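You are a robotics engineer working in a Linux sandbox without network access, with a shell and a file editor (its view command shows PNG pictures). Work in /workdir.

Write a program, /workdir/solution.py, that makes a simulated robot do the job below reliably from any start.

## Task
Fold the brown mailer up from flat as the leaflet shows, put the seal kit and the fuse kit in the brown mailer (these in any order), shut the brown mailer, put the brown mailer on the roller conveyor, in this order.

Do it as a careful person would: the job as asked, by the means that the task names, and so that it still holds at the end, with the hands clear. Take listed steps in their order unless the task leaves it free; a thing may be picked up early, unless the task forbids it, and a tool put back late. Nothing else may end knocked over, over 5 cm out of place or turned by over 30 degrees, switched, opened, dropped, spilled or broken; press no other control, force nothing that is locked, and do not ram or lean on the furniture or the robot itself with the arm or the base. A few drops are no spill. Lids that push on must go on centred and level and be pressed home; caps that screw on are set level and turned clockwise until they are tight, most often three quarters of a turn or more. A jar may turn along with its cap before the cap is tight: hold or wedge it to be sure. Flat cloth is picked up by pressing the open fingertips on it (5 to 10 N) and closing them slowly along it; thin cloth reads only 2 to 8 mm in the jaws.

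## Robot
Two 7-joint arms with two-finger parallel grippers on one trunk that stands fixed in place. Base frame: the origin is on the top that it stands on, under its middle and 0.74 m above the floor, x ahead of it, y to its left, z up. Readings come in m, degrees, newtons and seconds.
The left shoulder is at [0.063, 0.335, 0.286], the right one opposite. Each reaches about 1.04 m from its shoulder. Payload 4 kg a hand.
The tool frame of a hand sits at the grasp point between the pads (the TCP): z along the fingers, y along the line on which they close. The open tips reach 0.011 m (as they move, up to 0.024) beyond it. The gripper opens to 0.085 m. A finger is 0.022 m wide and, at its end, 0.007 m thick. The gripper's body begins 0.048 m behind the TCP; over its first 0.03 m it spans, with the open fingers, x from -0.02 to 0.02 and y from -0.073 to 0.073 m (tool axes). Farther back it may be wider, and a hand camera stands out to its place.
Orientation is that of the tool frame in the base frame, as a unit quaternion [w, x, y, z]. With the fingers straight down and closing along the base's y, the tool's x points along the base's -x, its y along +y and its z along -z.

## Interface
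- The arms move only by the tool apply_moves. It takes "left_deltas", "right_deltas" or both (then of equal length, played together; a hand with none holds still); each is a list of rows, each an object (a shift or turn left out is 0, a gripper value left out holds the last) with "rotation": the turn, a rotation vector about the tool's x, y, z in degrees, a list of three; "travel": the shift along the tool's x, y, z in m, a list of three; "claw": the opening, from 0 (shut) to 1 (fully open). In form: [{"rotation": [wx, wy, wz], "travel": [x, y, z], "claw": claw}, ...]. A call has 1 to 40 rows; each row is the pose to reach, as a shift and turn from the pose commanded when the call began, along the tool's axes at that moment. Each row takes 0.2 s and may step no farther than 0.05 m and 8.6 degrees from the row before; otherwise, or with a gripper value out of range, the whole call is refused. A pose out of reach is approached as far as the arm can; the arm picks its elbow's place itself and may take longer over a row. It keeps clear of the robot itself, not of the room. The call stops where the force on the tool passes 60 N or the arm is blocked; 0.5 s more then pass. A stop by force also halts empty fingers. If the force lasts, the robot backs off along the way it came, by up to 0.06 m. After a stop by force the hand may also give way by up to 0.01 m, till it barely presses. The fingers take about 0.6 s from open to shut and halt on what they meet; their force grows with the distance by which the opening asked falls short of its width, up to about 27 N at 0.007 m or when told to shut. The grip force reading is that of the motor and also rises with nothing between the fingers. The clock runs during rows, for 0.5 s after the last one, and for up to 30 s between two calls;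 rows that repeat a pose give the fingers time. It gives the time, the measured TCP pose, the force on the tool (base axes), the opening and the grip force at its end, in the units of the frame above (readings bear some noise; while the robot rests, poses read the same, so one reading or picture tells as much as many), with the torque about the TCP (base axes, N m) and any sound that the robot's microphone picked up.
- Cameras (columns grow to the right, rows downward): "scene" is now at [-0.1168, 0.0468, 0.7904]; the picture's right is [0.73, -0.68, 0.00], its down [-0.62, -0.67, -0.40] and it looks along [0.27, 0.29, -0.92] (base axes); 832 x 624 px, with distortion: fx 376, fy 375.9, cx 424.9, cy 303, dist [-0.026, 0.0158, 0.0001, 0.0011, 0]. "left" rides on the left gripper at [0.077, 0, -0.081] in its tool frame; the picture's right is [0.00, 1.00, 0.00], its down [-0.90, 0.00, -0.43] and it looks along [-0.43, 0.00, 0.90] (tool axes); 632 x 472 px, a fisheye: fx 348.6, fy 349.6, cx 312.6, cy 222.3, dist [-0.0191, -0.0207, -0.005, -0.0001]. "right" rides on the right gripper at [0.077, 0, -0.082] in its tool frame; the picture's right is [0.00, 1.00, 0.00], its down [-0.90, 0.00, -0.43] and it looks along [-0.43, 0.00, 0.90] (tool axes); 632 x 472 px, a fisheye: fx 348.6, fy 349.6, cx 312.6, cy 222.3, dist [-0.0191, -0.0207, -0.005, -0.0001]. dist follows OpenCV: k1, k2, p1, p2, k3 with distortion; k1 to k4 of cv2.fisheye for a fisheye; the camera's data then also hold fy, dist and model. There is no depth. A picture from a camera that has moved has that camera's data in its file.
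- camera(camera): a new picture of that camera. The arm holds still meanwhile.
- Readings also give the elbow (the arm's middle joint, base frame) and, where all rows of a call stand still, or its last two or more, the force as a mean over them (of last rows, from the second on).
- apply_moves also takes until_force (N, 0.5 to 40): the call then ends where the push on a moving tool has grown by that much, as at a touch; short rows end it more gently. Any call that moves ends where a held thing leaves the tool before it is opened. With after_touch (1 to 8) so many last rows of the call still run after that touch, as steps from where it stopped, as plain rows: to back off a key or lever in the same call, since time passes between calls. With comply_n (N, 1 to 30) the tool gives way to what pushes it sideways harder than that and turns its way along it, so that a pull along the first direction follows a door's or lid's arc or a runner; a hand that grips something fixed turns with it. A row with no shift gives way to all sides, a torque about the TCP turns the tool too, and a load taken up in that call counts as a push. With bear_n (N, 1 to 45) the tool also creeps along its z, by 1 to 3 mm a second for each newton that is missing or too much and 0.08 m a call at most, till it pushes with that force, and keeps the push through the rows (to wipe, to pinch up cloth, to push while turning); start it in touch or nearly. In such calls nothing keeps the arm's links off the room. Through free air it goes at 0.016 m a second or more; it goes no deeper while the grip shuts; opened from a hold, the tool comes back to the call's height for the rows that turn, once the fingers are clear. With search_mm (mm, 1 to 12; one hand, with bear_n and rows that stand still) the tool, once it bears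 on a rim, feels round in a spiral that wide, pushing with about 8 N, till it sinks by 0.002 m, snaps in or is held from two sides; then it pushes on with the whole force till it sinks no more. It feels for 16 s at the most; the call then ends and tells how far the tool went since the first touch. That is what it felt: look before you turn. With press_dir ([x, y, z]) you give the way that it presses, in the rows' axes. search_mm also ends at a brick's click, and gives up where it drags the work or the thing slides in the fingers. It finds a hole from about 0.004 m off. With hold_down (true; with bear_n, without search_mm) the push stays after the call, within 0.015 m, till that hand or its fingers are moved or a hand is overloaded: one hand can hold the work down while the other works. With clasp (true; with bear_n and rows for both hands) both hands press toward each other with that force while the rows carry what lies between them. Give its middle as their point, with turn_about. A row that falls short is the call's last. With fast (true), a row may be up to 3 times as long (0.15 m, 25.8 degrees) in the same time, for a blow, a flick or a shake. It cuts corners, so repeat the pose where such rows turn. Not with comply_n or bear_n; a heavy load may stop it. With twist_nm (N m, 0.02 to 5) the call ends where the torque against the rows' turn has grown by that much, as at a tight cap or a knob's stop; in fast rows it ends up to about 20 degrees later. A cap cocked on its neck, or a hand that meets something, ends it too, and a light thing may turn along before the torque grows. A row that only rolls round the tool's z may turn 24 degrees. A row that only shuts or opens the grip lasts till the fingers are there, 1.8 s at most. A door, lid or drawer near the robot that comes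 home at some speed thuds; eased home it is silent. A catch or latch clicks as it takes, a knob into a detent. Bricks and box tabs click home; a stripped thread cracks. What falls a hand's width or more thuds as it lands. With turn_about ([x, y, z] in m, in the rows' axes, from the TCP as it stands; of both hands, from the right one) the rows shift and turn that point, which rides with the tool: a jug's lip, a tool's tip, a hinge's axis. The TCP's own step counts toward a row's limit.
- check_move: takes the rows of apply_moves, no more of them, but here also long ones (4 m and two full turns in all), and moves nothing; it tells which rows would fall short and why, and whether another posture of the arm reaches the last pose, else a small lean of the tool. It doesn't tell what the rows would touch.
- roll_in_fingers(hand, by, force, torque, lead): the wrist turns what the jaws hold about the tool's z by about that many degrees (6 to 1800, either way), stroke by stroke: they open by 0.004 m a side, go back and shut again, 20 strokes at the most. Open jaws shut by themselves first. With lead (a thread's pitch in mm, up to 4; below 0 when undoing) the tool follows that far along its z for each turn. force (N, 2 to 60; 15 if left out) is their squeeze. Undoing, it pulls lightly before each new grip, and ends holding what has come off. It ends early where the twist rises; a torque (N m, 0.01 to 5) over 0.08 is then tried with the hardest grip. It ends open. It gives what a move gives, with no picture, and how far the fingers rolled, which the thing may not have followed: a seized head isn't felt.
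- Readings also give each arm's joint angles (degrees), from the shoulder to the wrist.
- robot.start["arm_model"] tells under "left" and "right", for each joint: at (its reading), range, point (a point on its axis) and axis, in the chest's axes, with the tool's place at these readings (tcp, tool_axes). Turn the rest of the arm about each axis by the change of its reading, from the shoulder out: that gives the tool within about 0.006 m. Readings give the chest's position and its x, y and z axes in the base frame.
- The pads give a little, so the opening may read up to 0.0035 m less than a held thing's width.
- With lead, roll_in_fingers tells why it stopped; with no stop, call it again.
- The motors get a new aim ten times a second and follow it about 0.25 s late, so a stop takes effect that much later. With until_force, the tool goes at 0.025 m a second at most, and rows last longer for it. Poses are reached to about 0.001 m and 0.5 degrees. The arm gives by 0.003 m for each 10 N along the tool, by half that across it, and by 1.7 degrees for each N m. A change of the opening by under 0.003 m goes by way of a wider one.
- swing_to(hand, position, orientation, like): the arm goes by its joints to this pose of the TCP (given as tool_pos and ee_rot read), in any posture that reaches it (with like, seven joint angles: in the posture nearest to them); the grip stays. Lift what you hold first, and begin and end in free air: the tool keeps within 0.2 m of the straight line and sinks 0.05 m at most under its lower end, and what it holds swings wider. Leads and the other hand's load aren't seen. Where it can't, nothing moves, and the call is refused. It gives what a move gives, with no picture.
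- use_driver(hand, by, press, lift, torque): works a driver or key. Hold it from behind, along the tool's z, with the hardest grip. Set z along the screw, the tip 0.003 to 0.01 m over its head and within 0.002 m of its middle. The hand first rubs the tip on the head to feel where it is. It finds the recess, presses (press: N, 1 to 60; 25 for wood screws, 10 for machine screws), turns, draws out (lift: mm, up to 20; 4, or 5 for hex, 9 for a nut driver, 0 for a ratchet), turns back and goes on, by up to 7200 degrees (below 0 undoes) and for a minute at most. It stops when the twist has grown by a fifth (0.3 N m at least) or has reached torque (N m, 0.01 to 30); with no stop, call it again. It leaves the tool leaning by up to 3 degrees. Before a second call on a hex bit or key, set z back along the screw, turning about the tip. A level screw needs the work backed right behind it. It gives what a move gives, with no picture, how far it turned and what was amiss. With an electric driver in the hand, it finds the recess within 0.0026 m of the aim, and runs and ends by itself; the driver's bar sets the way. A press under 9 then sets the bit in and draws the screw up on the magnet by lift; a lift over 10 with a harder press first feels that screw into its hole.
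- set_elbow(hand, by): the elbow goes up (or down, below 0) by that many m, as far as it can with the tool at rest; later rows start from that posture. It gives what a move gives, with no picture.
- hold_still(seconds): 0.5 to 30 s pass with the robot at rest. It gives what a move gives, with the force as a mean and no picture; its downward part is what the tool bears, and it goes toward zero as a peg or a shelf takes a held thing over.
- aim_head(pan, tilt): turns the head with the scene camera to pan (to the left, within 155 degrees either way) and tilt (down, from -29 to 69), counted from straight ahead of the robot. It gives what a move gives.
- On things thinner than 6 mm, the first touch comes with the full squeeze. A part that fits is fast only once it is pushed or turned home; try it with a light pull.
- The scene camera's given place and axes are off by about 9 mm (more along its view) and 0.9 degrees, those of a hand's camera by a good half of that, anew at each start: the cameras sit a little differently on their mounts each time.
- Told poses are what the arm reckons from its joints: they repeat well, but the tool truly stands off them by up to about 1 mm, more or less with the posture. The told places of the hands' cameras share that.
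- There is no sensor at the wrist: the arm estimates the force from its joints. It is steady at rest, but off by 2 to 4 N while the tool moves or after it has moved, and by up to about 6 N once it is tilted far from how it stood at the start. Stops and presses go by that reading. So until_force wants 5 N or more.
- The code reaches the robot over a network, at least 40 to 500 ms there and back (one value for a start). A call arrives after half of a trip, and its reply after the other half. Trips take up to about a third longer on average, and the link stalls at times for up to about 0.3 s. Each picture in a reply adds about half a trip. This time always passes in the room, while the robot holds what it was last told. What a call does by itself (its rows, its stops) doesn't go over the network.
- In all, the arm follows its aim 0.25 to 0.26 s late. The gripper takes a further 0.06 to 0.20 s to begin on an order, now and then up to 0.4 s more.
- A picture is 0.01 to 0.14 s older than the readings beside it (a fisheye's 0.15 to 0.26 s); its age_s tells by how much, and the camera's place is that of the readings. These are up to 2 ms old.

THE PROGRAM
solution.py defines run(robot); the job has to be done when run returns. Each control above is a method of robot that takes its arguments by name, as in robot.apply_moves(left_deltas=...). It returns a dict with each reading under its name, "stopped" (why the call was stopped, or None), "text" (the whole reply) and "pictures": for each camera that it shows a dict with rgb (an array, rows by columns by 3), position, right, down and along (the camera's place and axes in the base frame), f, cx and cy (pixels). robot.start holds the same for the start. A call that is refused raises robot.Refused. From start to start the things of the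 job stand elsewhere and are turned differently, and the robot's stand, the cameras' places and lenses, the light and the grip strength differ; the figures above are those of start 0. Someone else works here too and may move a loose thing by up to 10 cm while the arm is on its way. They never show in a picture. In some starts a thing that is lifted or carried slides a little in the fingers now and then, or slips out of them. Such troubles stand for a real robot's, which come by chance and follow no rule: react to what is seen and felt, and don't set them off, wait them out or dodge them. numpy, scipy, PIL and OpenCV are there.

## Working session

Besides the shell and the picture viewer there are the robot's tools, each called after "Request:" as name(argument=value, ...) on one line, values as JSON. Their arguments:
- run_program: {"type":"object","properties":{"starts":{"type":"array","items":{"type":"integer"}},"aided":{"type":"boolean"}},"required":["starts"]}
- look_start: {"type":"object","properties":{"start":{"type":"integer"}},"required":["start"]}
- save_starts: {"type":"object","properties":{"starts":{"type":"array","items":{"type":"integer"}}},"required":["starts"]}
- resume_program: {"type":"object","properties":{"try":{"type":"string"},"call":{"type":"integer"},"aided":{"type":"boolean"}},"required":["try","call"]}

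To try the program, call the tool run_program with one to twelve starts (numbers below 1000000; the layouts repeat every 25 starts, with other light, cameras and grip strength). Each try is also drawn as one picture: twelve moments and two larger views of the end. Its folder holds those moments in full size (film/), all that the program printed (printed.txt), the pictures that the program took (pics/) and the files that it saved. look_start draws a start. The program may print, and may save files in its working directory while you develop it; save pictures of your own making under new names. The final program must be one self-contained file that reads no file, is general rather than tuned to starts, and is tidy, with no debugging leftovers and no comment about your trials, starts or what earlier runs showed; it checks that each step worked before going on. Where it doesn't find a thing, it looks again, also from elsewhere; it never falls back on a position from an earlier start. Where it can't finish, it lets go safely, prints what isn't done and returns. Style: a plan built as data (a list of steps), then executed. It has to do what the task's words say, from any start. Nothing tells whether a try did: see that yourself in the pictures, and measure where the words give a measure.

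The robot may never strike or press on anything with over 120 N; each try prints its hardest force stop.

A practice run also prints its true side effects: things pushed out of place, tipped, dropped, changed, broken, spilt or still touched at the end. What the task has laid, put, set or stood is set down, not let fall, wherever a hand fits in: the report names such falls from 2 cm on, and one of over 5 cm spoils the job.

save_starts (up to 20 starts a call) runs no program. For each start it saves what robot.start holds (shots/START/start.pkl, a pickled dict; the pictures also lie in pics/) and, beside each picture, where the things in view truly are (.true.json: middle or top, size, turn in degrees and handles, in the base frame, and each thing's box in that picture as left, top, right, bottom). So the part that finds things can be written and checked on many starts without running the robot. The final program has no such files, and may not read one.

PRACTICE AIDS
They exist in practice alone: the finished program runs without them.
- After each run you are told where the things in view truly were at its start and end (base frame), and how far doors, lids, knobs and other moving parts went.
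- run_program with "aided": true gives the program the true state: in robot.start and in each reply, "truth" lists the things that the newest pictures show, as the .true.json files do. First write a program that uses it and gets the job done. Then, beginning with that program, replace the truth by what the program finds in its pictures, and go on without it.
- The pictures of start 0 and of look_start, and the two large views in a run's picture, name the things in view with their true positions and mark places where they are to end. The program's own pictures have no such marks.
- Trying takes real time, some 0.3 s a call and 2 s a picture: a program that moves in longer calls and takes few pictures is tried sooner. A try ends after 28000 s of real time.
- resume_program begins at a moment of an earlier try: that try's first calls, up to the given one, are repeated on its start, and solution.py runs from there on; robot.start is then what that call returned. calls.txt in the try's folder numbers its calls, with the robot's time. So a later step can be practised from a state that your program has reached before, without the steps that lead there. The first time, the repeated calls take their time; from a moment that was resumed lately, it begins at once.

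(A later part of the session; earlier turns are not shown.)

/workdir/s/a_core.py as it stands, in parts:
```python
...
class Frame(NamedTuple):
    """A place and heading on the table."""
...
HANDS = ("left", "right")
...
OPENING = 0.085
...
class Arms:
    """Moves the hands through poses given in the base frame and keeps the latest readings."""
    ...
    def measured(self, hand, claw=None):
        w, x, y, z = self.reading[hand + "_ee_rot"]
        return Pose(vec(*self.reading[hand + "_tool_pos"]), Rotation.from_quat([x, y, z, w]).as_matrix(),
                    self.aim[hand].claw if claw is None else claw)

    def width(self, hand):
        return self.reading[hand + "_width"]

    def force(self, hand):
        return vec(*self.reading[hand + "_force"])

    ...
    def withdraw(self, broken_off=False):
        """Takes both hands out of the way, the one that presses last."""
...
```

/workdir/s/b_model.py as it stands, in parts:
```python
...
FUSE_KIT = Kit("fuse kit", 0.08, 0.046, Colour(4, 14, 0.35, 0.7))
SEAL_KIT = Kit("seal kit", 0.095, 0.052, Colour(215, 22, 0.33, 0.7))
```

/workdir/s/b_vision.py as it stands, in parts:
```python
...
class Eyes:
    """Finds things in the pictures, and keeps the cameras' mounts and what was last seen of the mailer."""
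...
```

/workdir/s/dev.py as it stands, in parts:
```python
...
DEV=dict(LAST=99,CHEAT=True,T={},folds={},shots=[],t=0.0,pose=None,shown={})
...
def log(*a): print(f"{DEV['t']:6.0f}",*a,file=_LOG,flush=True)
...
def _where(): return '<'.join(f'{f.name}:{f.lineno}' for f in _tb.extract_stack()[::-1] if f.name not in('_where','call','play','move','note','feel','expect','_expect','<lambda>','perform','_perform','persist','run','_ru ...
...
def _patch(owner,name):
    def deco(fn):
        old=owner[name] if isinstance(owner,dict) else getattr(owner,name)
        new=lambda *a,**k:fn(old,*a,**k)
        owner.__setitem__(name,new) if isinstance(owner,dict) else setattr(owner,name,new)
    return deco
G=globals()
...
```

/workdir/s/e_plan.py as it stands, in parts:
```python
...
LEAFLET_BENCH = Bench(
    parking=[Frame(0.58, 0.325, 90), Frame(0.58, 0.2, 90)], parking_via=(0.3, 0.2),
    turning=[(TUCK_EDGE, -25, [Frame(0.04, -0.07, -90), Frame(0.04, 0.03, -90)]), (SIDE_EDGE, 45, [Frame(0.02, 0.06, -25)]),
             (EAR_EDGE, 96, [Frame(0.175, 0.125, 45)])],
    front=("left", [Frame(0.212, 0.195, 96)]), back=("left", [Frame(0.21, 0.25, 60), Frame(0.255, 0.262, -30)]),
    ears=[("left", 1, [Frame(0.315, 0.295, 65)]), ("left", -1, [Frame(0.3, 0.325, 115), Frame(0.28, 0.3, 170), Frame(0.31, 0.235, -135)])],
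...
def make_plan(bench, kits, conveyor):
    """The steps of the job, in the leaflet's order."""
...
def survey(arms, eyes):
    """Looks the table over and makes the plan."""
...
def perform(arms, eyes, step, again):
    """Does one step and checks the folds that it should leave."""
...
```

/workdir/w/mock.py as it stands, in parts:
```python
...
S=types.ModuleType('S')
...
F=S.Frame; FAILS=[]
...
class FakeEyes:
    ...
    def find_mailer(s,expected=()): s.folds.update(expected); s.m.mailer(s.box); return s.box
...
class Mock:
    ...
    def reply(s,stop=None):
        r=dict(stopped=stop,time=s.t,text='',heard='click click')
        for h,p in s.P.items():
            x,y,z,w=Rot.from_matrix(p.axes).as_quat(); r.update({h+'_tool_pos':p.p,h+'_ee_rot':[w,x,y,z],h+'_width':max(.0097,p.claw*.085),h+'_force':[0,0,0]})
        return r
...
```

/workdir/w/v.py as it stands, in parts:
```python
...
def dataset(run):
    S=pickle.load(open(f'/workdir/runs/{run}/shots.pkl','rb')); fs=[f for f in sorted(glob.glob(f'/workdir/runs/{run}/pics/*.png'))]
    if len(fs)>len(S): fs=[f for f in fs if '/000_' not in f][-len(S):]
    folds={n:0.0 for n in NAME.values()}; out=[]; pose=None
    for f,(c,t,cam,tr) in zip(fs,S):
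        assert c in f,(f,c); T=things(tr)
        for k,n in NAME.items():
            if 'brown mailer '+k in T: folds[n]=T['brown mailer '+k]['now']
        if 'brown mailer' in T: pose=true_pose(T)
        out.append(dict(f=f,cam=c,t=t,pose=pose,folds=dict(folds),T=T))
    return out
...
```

View /workdir/w/a.png

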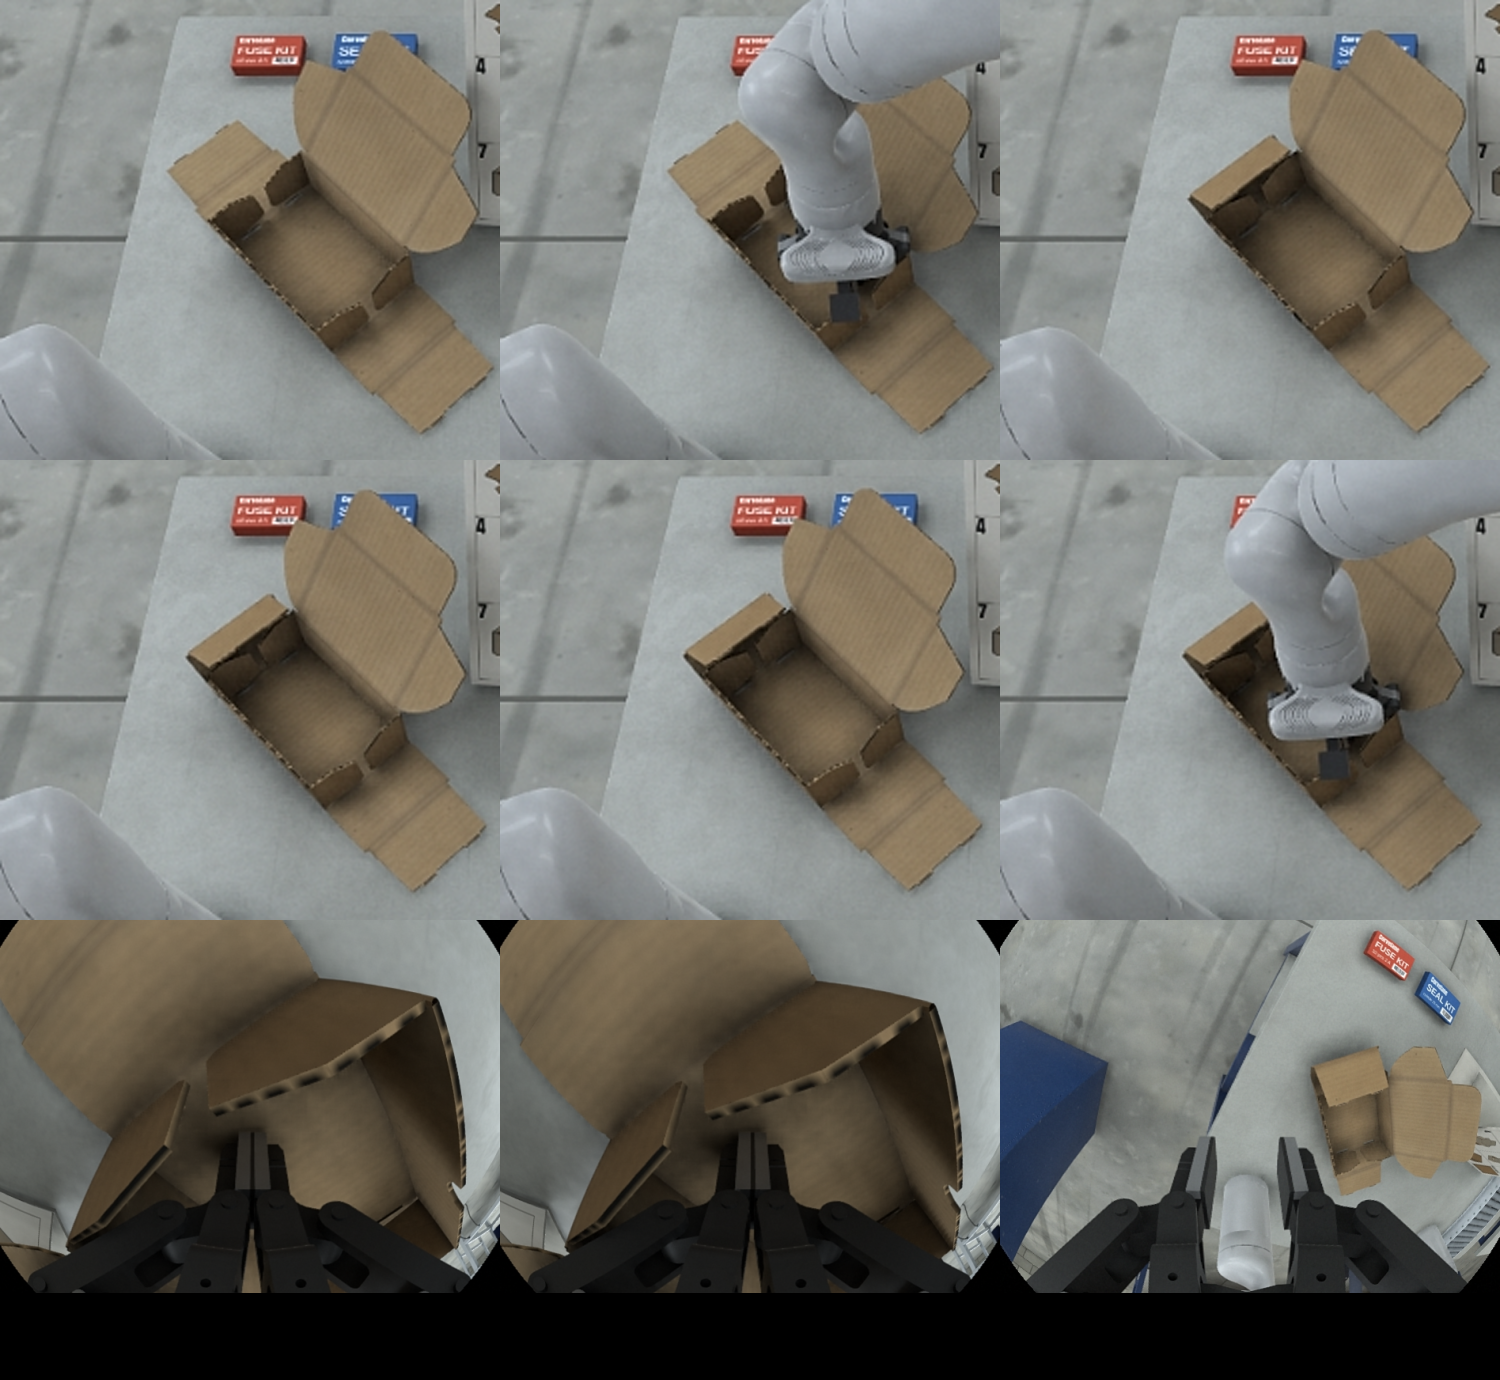

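```bash
cd /workdir/w; sed -n '70,140p' mock.py; cat ../runs/044_start102/pics/467_scene.json; ls ../runs/044_start102/pics/*.png | awk -F/ '{print $5}' | head -70 | tr '\n' ' '
```

```text
        D={h:d for h,d in (('left',left_deltas),('right',right_deltas)) if d}; P0=dict(s.P)
        for k in range(len(next(iter(D.values())))):
            for h,d in D.items():
                p=P0[h]; last=s.P[h]; s.P[h]=S.Pose(p.p+p.axes@d[k]['travel'],p.axes@Rot.from_rotvec(np.radians(d[k]['rotation'])).as_matrix(),d[k]['claw'])
                assert np.linalg.norm(s.P[h].p-last.p)<0.05 and np.linalg.norm(S.turn_between(last.axes,s.P[h].axes))<8.6,'row too long'
            s.t+=.2; s.check(D)
            if until_force and s.P[h].tip[2]<0.002: return s.reply('touch')
            if until_force and len(D)==2 and abs(s.P[h].p[1])>0.3 and s.P[h].tip[2]<0.085: return s.reply('touch')
        if kw.get('bear_n')==8: d=0.6*(s.P[h].p-P0[h].p); b=s.eyes.box; s.eyes.box=F(b.x+d[0],b.y+d[1],b.yaw)
        return s.reply()
    def swing_to(s,hand,position,orientation,like=None):
        w,x,y,z=orientation; s.P[hand]=S.Pose(np.array(position),Rot.from_quat([x,y,z,w]).as_matrix(),s.P[hand].claw); s.q.pop(hand,0); s.t+=4; s.check([hand]); return s.reply()
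    def hold_still(s,seconds): s.t+=seconds; return s.reply()
    def show(s,tag,lim=0.02):
        o=' '.join(f'{k}={v*1000:.0f}' for k,v in sorted(s.log.items()) if v<(0.008 if '.J' in k else lim))
        if o or FAILS: print(f'  {tag[:22]:22s} t={s.t:4.0f}',o,*set(FAILS))
        for k,v in sorted(s.log.items()):
            if v<0.003: print('        ',k,*s.where[k])
        s.log={}; FAILS.clear()
_slide=S.slide
def slide(arms,eyes,stops):
    for a,b in zip([eyes.box]+stops,stops):
        for t in np.linspace(0,1,10): eyes.m.mailer(a.toward(b,t))
    _slide(arms,eyes,stops); eyes.m.show('  slide %.0f'%stops[-1].yaw)
S.slide=slide
_turn=S.turn_blank
def turn_blank(arms,eyes,edge,push,yaw):
    b=eyes.box; eyes.m.show('  drag'); pv=S.BLANK_CENTRE+np.cross(S.UP,push)*S.BLANK_GYRATION**2/np.cross(edge-S.BLANK_CENTRE,push)[2]
    for a in np.linspace(0,S.wrap(yaw-b.yaw),12): eyes.m.mailer(b.child(*pv[:2],a).child(*-pv[:2]))
    _turn(arms,eyes,edge,push,yaw); print('     turned',np.round(b,3),np.round(eyes.box,3))
S.turn_blank=turn_blank
def whole(n,first=0,last=99,bench=None,lim=0.02):
    box,kits,conv=layout(n); m=Mock(box,kits,conv,LEAF.get(n)); print('start',n)
    for st in S.make_plan(bench or (S.LEAFLET_BENCH if n in LEAF else S.OPEN_BENCH),kits,conv)[first:last]:
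        S.perform(m.arms,m.eyes,st,False); m.show(st.says,lim)
    return m
if __name__=='__main__':
    for n in map(int,sys.argv[2:]): whole(n,0,int(sys.argv[1]))
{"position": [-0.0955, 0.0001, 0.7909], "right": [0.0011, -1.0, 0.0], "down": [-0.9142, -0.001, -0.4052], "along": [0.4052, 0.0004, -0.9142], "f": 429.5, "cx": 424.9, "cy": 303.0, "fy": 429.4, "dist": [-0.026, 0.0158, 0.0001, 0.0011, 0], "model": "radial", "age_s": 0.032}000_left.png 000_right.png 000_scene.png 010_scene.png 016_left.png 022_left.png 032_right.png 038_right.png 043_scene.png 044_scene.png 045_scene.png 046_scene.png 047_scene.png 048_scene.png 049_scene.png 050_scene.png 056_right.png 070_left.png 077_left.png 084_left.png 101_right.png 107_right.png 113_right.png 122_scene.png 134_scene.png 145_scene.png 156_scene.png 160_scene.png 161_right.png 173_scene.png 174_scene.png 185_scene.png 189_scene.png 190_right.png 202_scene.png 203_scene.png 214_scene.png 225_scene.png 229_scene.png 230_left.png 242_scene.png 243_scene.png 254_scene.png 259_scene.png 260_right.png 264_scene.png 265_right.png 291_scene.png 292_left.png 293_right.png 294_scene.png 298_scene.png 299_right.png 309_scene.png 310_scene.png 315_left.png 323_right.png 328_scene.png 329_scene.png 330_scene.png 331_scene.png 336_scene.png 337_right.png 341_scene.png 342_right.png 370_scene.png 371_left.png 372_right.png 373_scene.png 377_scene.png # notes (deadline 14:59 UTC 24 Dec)
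```

```bash
cd /workdir/w; cat > rp.py <<'E'
"""replay the vision of an unaided run: python3 rp.py RUN  [step:attempt:fails-after-act ...]"""
import pickle,glob,sys
from mock import *
from PIL import Image
def load(png):
    c=json.load(open(png[:-4]+'.json')); c['rgb']=np.array(Image.open(png).convert('RGB')); return c
S.slide=_slide; S.turn_blank=_turn
class Rep(Mock):
    def __init__(s,run):
        Mock.__init__(s,F(0,0,0)); fs=sorted(glob.glob(f'/workdir/runs/{run}/pics/*.png'),key=lambda f:int(f.split('/')[-1].split('_')[0]))
        s.start['pictures']={f.split('_')[-1][:-4]:load(f) for f in fs[:3]}; s.fs=fs[3:]; s.k=0
    def check(s,h): pass
    def aim_head(s,**k): return s.reply()
    def camera(s,camera):
        f=s.fs[s.k]; assert camera in f.split('/')[-1],(f,camera); s.k+=1; return {'pictures':{camera:load(f)}}
    def last(s): return s.fs[s.k-1].split('/')[-1][:-4]
def short(n): return n if isinstance(n,str) else ''.join(w[0] for w in n[0].split())+'+-'[n[1]<0]
def show(m,e): print('   ',m.last(),np.round(e.box,4),' '.join(f'{short(k)}={v:.0f}' for k,v in e.folds.items()))
def begin(run):
    m=Rep(run); arms=S.Arms(m); e=S.Eyes(m,arms); return m,arms,e,S.survey(arms,e)
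E
cat > t2.py <<'E'
from rp import *
m,arms,e,plan=begin('044_start102')
for k,st in enumerate(plan):
    print(k,st.says)
    if 'roll in' in st.says: break
    S.perform(arms,e,st,False); show(m,e)
print({c:(v[:3]*1000).round(1).tolist()+np.degrees(v[3:]).round(2).tolist() for c,v in e.mounts.items()})
pickle.dump(dict(box=tuple(e.box),folds=e.folds,mounts=e.mounts,greys=e.greys,clutter=e.clutter,kits={k.name:tuple(v) for k,v in e.kits.items()},k=m.k,step=k),open('e102.pkl','wb'))
e.find_mailer(); show(m,e)
for a in range(3):
    m.k+=4
    e.find_mailer({c:e.folds.get(c,0) for c in st.folds}); show(m,e)
E
time python3 t2.py
```

```text
Traceback (most recent call last):
  File "/workdir/w/t2.py", line 1, in <module>
    from rp import *
  File "/workdir/w/rp.py", line 7, in <module>
    S.slide=_slide; S.turn_blank=_turn
            ^^^^^^
NameError: name '_slide' is not defined. Did you mean: 'slide'?

real	0m0.590s
user	0m0.581s
sys	0m0.118s
```

```bash
cd /workdir/w; sed -i 's/^S.slide=_slide; S.turn_blank=_turn/import mock; S.slide=mock._slide; S.turn_blank=mock._turn/' rp.py; time python3 t2.py
```

```text
0 put the fuse kit aside
    084_left [ 5.90000e-03 -1.68600e-01  2.58571e+02] 
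1 put the seal kit aside
    113_right [ 5.90000e-03 -1.68600e-01  2.58571e+02] 
2 turn the blank
    173_scene [-5.700000e-03  8.780000e-02  3.325985e+02] 
3 turn the blank
    202_scene [4.520000e-02 1.968000e-01 4.015974e+02] 
4 turn the blank
    242_scene [2.290000e-01 3.090000e-01 4.532172e+02] 
5 raise the front wall
    293_right [2.117000e-01 1.992000e-01 4.512808e+02] front=93 fe+=-30 fe-=-30
6 measure the mailer from all sides
    330_scene [  0.2567   0.2606 -29.6537] front=93 fe+=-30 fe-=-30
7 raise the back wall
    372_right [  0.2572   0.2633 -29.6119] front=93 fe+=-31 fe-=-31 back=90 lid=-41 be+=-41 be-=-41
8 fold in the ears of one end
    420_right [ 0.3157  0.2996 64.4338] front=90 fe+=86 fe-=-31 back=84 lid=-41 be+=86 be-=-42
9 fold in the ears of one end
    469_right [   0.3077    0.2369 -134.8471] front=89 fe+=86 fe-=86 back=84 lid=-41 be+=86 be-=86
10 roll in the wall of one end
{'scene': [3.6, 4.3, -8.7, 0.55, 0.02, 0.01], 'left': [0.1, -3.2, 2.8, 0.07, 0.1, -0.38], 'right': [-0.0, 0.1, 7.6, -0.04, -0.64, -0.68]}
    470_scene [   0.3077    0.2368 -134.8351] front=89 fe+=86 fe-=86 back=84 lid=-42 be+=86 be-=86
    517_right [   0.3085    0.2403 -134.5876] front=89 fe+=86 fe-=86 back=85 lid=-42 be+=86 be-=86 o-=99 r-=-0 i-=-0
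    560_right [   0.3099    0.243  -134.975 ] front=89 fe+=86 fe-=86 back=88 lid=-42 be+=86 be-=86 o-=99 r-=-0 i-=-0
    603_right [   0.3114    0.2467 -135.1234] front=88 fe+=86 fe-=86 back=86 lid=-42 be+=86 be-=86 o-=99 r-=0 i-=0
real	0m31.972s
user	0m33.025s
sys	0m0.239s
```

```bash
cd /workdir; cat >> s/dev.py <<'E'

def resume(path,first,last,bench,again=False):
    def _survey(arms,eyes):
        E=_pk.load(open(path,'rb')); K={k.name:k for k in (FUSE_KIT,SEAL_KIT)}
        eyes.box=Frame(*E['box']); eyes.folds=dict(E['folds']); eyes.mounts=E['mounts']; eyes.greys=E['greys']; eyes.clutter=E.get('clutter'); eyes.sittings=[None]
        eyes.kits={K[k]:Frame(*v) for k,v in E['kits'].items()}
        for h in HANDS: arms.aim[h]=arms.measured(h,round(min(1,arms.width(h)/OPENING),2))
        return make_plan(bench,eyes.kits,Frame(*E.get('conv',(0.165,-0.575,0))))[first:last]
    G['survey']=_survey
E
cat > s/opt.py <<'E'
DEV.update(LAST=99,CHEAT=False)
resume('/workdir/w/e102.pkl',10,11,LEAFLET_BENCH)
_p=persist
def persist(arms,what,action):
    try: return action(False)
    except Trouble as t: log('TROUBLE',t); arms.withdraw(broken_off=True); raise
E
sh w/mk; sed -n '425,433p' runs/044_start102/calls.txt
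```

```text
425 1039.1 s apply_moves
426 1046.3 s swing_to
427 1047.4 s apply_moves
428 1047.7 s camera
429 1048.2 s camera
430 1048.6 s camera
431 1049.2 s camera
432 1050.6 s apply_moves
433 1057.7 s swing_to
```

Request:
resume_program(try="044_start102", call=427, aided=true)

```text
start 102: the program crashed; ended at 1047 s after 0 calls; force stops 0; side effects: none; picture: runs/045_start102/film.png
truly, at the start (base frame, m): brown mailer middle [0.007, -0.169, 0.002], turned -101.0 degrees; seal kit middle [0.086, 0.112, 0.009], turned -26.0 degrees; brown mailer inside top [0.011, -0.169, 0.003], turned -101.0 degrees; fuse kit middle [0.235, 0.134, 0.009], turned -106.0 degrees; roller conveyor top [0.165, -0.575, 0.05], turned -90.0 degrees; leaflet middle [0.442, -0.133, 0.133], turned -93.0 degrees; fourteenth dispatch roller middle [0.366, -0.575, 0.038], turned to 0.0 degrees (shut 0.0, open 360.0); thirteenth dispatch roller middle [0.335, -0.575, 0.038], turned to 0.0 degrees (shut 0.0, open 360.0); twelfth dispatch roller middle [0.304, -0.575, 0.038], turned to 0.0 degrees (shut 0.0, open 360.0); eleventh dispatch roller middle [0.273, -0.575, 0.038], turned to 0.0 degrees (shut 0.0, open 360.0); tenth dispatch roller middle [0.242, -0.575, 0.038], turned to 0.0 degrees (shut 0.0, open 360.0); ninth dispatch roller middle [0.211, -0.575, 0.038], turned to 0.0 degrees (shut 0.0, open 360.0); brown mailer left lid wing middle [0.189, -0.104, 0.002], turned to 0.0 degrees (shut 90.0, open 0.0); eighth dispatch roller middle [0.18, -0.575, 0.038], turned to 0.0 degrees (shut 0.0, open 360.0); brown mailer tuck flap middle [0.246, -0.216, 0.002], turned to -0.0 degrees (shut 90.0, open 0.0); seventh dispatch roller middle [0.149, -0.575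, 0.038], turned to 0.0 degrees (shut 0.0, open 360.0)
truly, at the end (base frame, m): brown mailer middle [0.309, 0.236, 0.002], turned -135.0 degrees; seal kit middle [0.58, 0.202, 0.009], turned -90.0 degrees; brown mailer inside top [0.312, 0.233, 0.003], turned -135.0 degrees; fuse kit middle [0.581, 0.327, 0.009], turned -90.0 degrees; roller conveyor top [0.165, -0.575, 0.05], turned -90.0 degrees; fourteenth dispatch roller middle [0.366, -0.575, 0.038], turned to 0.0 degrees (shut 0.0, open 360.0); thirteenth dispatch roller middle [0.335, -0.575, 0.038], turned to 0.0 degrees (shut 0.0, open 360.0); twelfth dispatch roller middle [0.304, -0.575, 0.038], turned to 0.0 degrees (shut 0.0, open 360.0); eleventh dispatch roller middle [0.273, -0.575, 0.038], turned to 0.0 degrees (shut 0.0, open 360.0); tenth dispatch roller middle [0.242, -0.575, 0.038], turned to 0.0 degrees (shut 0.0, open 360.0); brown mailer left front ear middle [0.348, 0.32, 0.031], turned to 86.6 degrees (shut 90.0, open 0.0); brown mailer left lid wing middle [0.449, 0.236, 0.096], turned to 0.1 degrees (shut 90.0, open 0.0); ninth dispatch roller middle [0.211, -0.575, 0.038], turned to 0.0 degrees (shut 0.0, open 360.0); brown mailer left inner wall middle [0.439, 0.365, 0.002], turned to -0.0 degrees (shut 90.0, open 0.0); brown mailer left wall top middle [0.416, 0.343, 0.002], turned to -0.0 degrees (shut 90.0, open 0.0); brown mailer left back ear middle [0.393, 0.273, 0.032], turned to 88.4 degrees (shut 90.0, open 0.0)
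truly, parts that move: fourteenth dispatch roller turns from 0 (shut) to 360 (open) degrees: 0 at the start, 0 to 0 on the way, 0 at the end; thirteenth dispatch roller turns from 0 (shut) to 360 (open) degrees: 0 at the start, 0 to 0 on the way, 0 at the end; twelfth dispatch roller turns from 0 (shut) to 360 (open) degrees: 0 at the start, 0 to 0 on the way, 0 at the end; eleventh dispatch roller turns from 0 (shut) to 360 (open) degrees: 0 at the start, 0 to 0 on the way, 0 at the end; tenth dispatch roller turns from 0 (shut) to 360 (open) degrees: 0 at the start, 0 to 0 on the way, 0 at the end; ninth dispatch roller turns from 0 (shut) to 360 (open) degrees: 0 at the start, 0 to 0 on the way, 0 at the end; brown mailer left lid wing turns from 90 (shut) to 0 (open) degrees: 0 at the start, 0 to 0.3 on the way, 0.1 at the end; eighth dispatch roller turns from 0 (shut) to 360 (open) degrees: 0 at the start, 0 to 0 on the way, 0 at the end
Traceback (most recent call last):
  File "solution.py", line 1588, in <lambda>
    new=lambda *a,**k:fn(old,*a,**k)
                      ~~^^^^^^^^^^^^
  File "solution.py", line 1655, in _run
    try: old(Proxy(robot))
         ~~~^^^^^^^^^^^^^^
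  File "solution.py", line 1519, in run
    eyes, plan = Eyes(robot, arms), []
                 ~~~~^^^^^^^^^^^^^
  File "solution.py", line 637, in __init__
    pictures = {camera: robot.start["pictures"][camera]["rgb"] for camera in CAMERAS}
                        ~~~~~~~~~~~~~~~~~~~~~~~^^^^^^^^
KeyError: 'scene'
```

```bash
cd /workdir; cat >> s/dev.py <<'E'

    def _init(e,robot,arms): e.robot,e.arms=robot,arms
    Eyes.__init__=_init
E
cat >> s/opt.py <<'E'
@_patch(Arms,'move')
def _mv(old,arms,hand,*poses,**k):
    if 'roll_side' in _where() or 'raise_side' in _where():
        for p in poses[:-1]:
            old(arms,hand,p,**{**k,'pause':0})
        old(arms,hand,poses[-1],**k)
        log('     w %.1f'%(1000*arms.width(hand)),'F',arms.force(hand).round(0),_where()[:30])
    else: old(arms,hand,*poses,**k)
E
sh w/mk
```

```text
(no output)
```

Request:
resume_program(try="044_start102", call=427, aided=true)

```text
start 102: the program ran to its end; ended at 1180 s after 75 calls; force stops 0; side effects: none; picture: runs/046_start102/film.png
truly, at the start (base frame, m): brown mailer middle [0.007, -0.169, 0.002], turned -101.0 degrees; seal kit middle [0.086, 0.112, 0.009], turned -26.0 degrees; brown mailer inside top [0.011, -0.169, 0.003], turned -101.0 degrees; fuse kit middle [0.235, 0.134, 0.009], turned -106.0 degrees; roller conveyor top [0.165, -0.575, 0.05], turned -90.0 degrees; leaflet middle [0.442, -0.133, 0.133], turned -93.0 degrees; fourteenth dispatch roller middle [0.366, -0.575, 0.038], turned to 0.0 degrees (shut 0.0, open 360.0); thirteenth dispatch roller middle [0.335, -0.575, 0.038], turned to 0.0 degrees (shut 0.0, open 360.0); twelfth dispatch roller middle [0.304, -0.575, 0.038], turned to 0.0 degrees (shut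 0.0, open 360.0); eleventh dispatch roller middle [0.273, -0.575, 0.038], turned to 0.0 degrees (shut 0.0, open 360.0); tenth dispatch roller middle [0.242, -0.575, 0.038], turned to 0.0 degrees (shut 0.0, open 360.0); ninth dispatch roller middle [0.211, -0.575, 0.038], turned to 0.0 degrees (shut 0.0, open 360.0); brown mailer left lid wing middle [0.189, -0.104, 0.002], turned to 0.0 degrees (shut 90.0, open 0.0); eighth dispatch roller middle [0.18, -0.575, 0.038], turned to 0.0 degrees (shut 0.0, open 360.0); brown mailer tuck flap middle [0.246, -0.216, 0.002], turned to -0.0 degrees (shut 90.0, open 0.0); seventh dispatch roller middle [0.149, -0.575, 0.038], turned to 0.0 degrees (shut 0.0, open 360.0)
truly, at the end (base frame, m): brown mailer middle [0.31, 0.24, 0.002], turned -135.0 degrees; seal kit middle [0.58, 0.202, 0.009], turned -90.0 degrees; brown mailer inside top [0.313, 0.237, 0.003], turned -135.0 degrees; fuse kit middle [0.581, 0.327, 0.009], turned -90.0 degrees; roller conveyor top [0.165, -0.575, 0.05], turned -90.0 degrees; fourteenth dispatch roller middle [0.366, -0.575, 0.038], turned to 0.0 degrees (shut 0.0, open 360.0); thirteenth dispatch roller middle [0.335, -0.575, 0.038], turned to 0.0 degrees (shut 0.0, open 360.0); brown mailer left inner wall middle [0.378, 0.307, 0.065], turned to 49.5 degrees (shut 90.0, open 0.0); brown mailer left wall top middle [0.398, 0.327, 0.051], turned to 56.3 degrees (shut 90.0, open 0.0); twelfth dispatch roller middle [0.304, -0.575, 0.038], turned to 0.0 degrees (shut 0.0, open 360.0); eleventh dispatch roller middle [0.273, -0.575, 0.038], turned to 0.0 degrees (shut 0.0, open 360.0); tenth dispatch roller middle [0.242, -0.575, 0.038], turned to 0.0 degrees (shut 0.0, open 360.0); brown mailer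 left front ear middle [0.349, 0.323, 0.031], turned to 86.7 degrees (shut 90.0, open 0.0); brown mailer left lid wing middle [0.448, 0.241, 0.097], turned to 0.1 degrees (shut 90.0, open 0.0); brown mailer left outer wall middle [0.386, 0.315, 0.025], turned to 51.9 degrees (shut 90.0, open 0.0); ninth dispatch roller middle [0.211, -0.575, 0.038], turned to 0.0 degrees (shut 0.0, open 360.0)
truly, parts that move: fourteenth dispatch roller turns from 0 (shut) to 360 (open) degrees: 0 at the start, 0 to 0 on the way, 0 at the end; thirteenth dispatch roller turns from 0 (shut) to 360 (open) degrees: 0 at the start, 0 to 0 on the way, 0 at the end; twelfth dispatch roller turns from 0 (shut) to 360 (open) degrees: 0 at the start, 0 to 0 on the way, 0 at the end; eleventh dispatch roller turns from 0 (shut) to 360 (open) degrees: 0 at the start, 0 to 0 on the way, 0 at the end; tenth dispatch roller turns from 0 (shut) to 360 (open) degrees: 0 at the start, 0 to 0 on the way, 0 at the end; ninth dispatch roller turns from 0 (shut) to 360 (open) degrees: 0 at the start, 0 to 0 on the way, 0 at the end; brown mailer left lid wing turns from 90 (shut) to 0 (open) degrees: 0 at the start, 0 to 0.1 on the way, 0.1 at the end; eighth dispatch roller turns from 0 (shut) to 360 (open) degrees: 0 at the start, 0 to 0 on the way, 0 at the end
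Stopped: the inner wall did not come down against the outer one. Not done: roll in the wall of one end.
```

```bash
cd /workdir; cut -c1-170 runs/046_start102/log.txt
```

```text
     0 == #0 roll in the wall of one end ('left', -1) 
     0    #1 camera view:643<look_round:660<find_mailer:693< |  fe-=87 be-=88 at(0.309 0.236 -135.0)
     0   find (0.307 0.236 -135.0) e(-2.2 -0.1 -0.0)  cpu0.3
  1056    #3 swing_ travel:314<hold:813<fold_side:1000 |  front=87 back=84 lid=-41 fe+=88 be+=88 F2 F2
  1059   confirm (275, 0) (122, 2) e(-2.2 -0.1 0.1)
  1071   confirm (254, 0) (69, 0) e(-2.2 -0.1 0.1)
  1073      w 47.1 F [0. 1. 1.] _mv:1682<travel:310<get_under:
  1079      w 46.8 F [-0.  1.  1.] _mv:1682<travel:319<get_under:
  1080      w 46.8 F [2. 2. 2.] _mv:1682<sound_table:282<get_u
  1087      w 46.8 F [ 0.  0. -0.] _mv:1682<get_under:845<_under:
  1088    #23 apply_ get_under:846<_under:1642<raise_side:937 |  at(0.310 0.238 -135.0) F3 F36
  1090      w 47.1 F [7. 9. 1.] _mv:1682<get_under:849<_under:
  1092    #25 apply_ _mv:1680<get_under:850<_under:1642<raise |  r-=5 i-=5 F11 F36
  1095      w 46.5 F [7. 7. 1.] _mv:1682<get_under:850<_under:
  1095   edge felt -3.8 mm
  1097    #29 apply_ _mv:1680<raise_side:938<fold_side:1002 |  r-=8 i-=7 o-=4 F7 F35
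  1099    #31 apply_ _mv:1680<raise_side:938<fold_side:1002 |  r-=11 i-=10 o-=9 F6 F35
  1100    #32 apply_ _mv:1680<raise_side:938<fold_side:1002 |  r-=14 i-=13 o-=16 F6 F35
  1101    #33 apply_ _mv:1680<raise_side:938<fold_side:1002 |  o-=25 F5 F35
  1103    #34 apply_ _mv:1680<raise_side:938<fold_side:1002 |  o-=39 F5 F35
  1104    #35 apply_ _mv:1680<raise_side:938<fold_side:1002 |  r-=11 i-=9 o-=51 F3 F35
  1105    #36 apply_ _mv:1681<raise_side:938<fold_side:1002 |  o-=63 F4 F36
  1105      w 47.1 F [3. 2. 2.] _mv:1682<raise_side:938<fold_s
  1107    #37 apply_ _mv:1680<raise_side:942<fold_side:1002 |  r-=9 o-=73 F4 F36
  1108    #38 apply_ _mv:1680<raise_side:942<fold_side:1002 |  i-=6 o-=84 F5 F36
  1110    #39 apply_ _mv:1680<raise_side:942<fold_side:1002 |  fe-=90 o-=90 F5 F36
  1111    #40 apply_ _mv:1680<raise_side:942<fold_side:1002 |  r-=17 i-=13 F4 F36
  1113    #41 apply_ _mv:1680<raise_side:942<fold_side:1002 |  r-=35 F5 F36
  1114    #42 apply_ _mv:1680<raise_side:942<fold_side:1002 |  r-=49 F5 F36
  1115    #43 apply_ _mv:1680<raise_side:942<fold_side:1002 |  r-=59 F5 F36
  1116    #44 apply_ _mv:1680<raise_side:942<fold_side:1002 |  r-=76 i-=9 o-=82 F4 F36
  1118    #45 apply_ _mv:1681<raise_side:942<fold_side:1002 |  r-=92 o-=78 F7 F35
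  1118      w 47.1 F [-0.  1.  7.] _mv:1682<raise_side:942<fold_s
  1120    #46 apply_ _mv:1680<raise_side:945<fold_side:1002 |  fe-=87 r-=58 i-=3 o-=74 F3 F35
  1121    #47 apply_ _mv:1680<raise_side:945<fold_side:1002 |  r-=47 F2 F35
  1123      w 46.8 F [2. 1. 1.] _mv:1682<raise_side:945<fold_s
  1125      w 46.8 F [0. 3. 0.] _mv:1682<travel:310<roll_side:
  1134      w 60.0 F [1. 3. 0.] _mv:1682<travel:319<roll_side:
  1136    #53 apply_ _mv:1680<roll_side:962<fold_side:1003 |  o-=50 at(0.310 0.240 -135.5) F3 F36
  1138    #54 apply_ _mv:1680<roll_side:962<fold_side:1003 |  r-=51 o-=65 F5 F36
  1139    #55 apply_ _mv:1680<roll_side:962<fold_side:1003 |  r-=64 o-=76 F4 F36
  1140    #56 apply_ _mv:1681<roll_side:962<fold_side:1003 |  r-=72 o-=88 F4 F36
  1140      w 60.0 F [2. 3. 1.] _mv:1682<roll_side:962<fold_si
  1142    #57 apply_ _mv:1680<roll_side:965<fold_side:1003 |  r-=84 i-=6 F4 F36
  1143    #58 apply_ _mv:1680<roll_side:965<fold_side:1003 |  fe-=90 r-=87 F6 F36
  1144    #59 apply_ _mv:1680<roll_side:965<fold_side:1003 |  r-=91 i-=11 F12 F36
  1146    #60 apply_ _mv:1680<roll_side:965<fold_side:1003 |  i-=26 F15 F36
  1148    #61 apply_ _mv:1680<roll_side:965<fold_side:1003 |  r-=94 i-=38 F13 F36
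  1150    #62 apply_ _mv:1681<roll_side:965<fold_side:1003 |  i-=53 F13 F35
  1150      w 33.9 F [6. 7. 8.] _mv:1682<roll_side:965<fold_si
  1152    #63 apply_ _mv:1681<roll_side:968<fold_side:1003 |  r-=97 i-=60 F13 F36
  1152      w 27.6 F [ 7. 11.  3.] _mv:1682<roll_side:968<fold_si
  1153    #64 apply_ _mv:1681<roll_side:968<fold_side:1003 |  r-=91 i-=71 F10 F35
  1153      w 23.1 F [5. 7. 5.] _mv:1682<roll_side:968<fold_si
  1155    #65 apply_ _mv:1681<roll_side:968<fold_side:1003 |  r-=85 i-=80 F4 F35
  1155      w 20.7 F [3. 1. 2.] _mv:1682<roll_side:968<fold_si
  1157    #66 apply_ _mv:1681<roll_side:968<fold_side:1003 |  r-=78 i-=91 F7 F36
  1157      w 18.3 F [ 6.  3. -2.] _mv:1682<roll_side:968<fold_si
  1157   EXPECT the inner wall did not come down against the outer one roll_side:969<fold_side:1003
  1157 TROUBLE the inner wall did not come down against the outer one
  1161    #67 apply_ release:343<withdraw:349 |  fe-=87 r-=56 i-=50 o-=52 F2 F36
  1180 END
```

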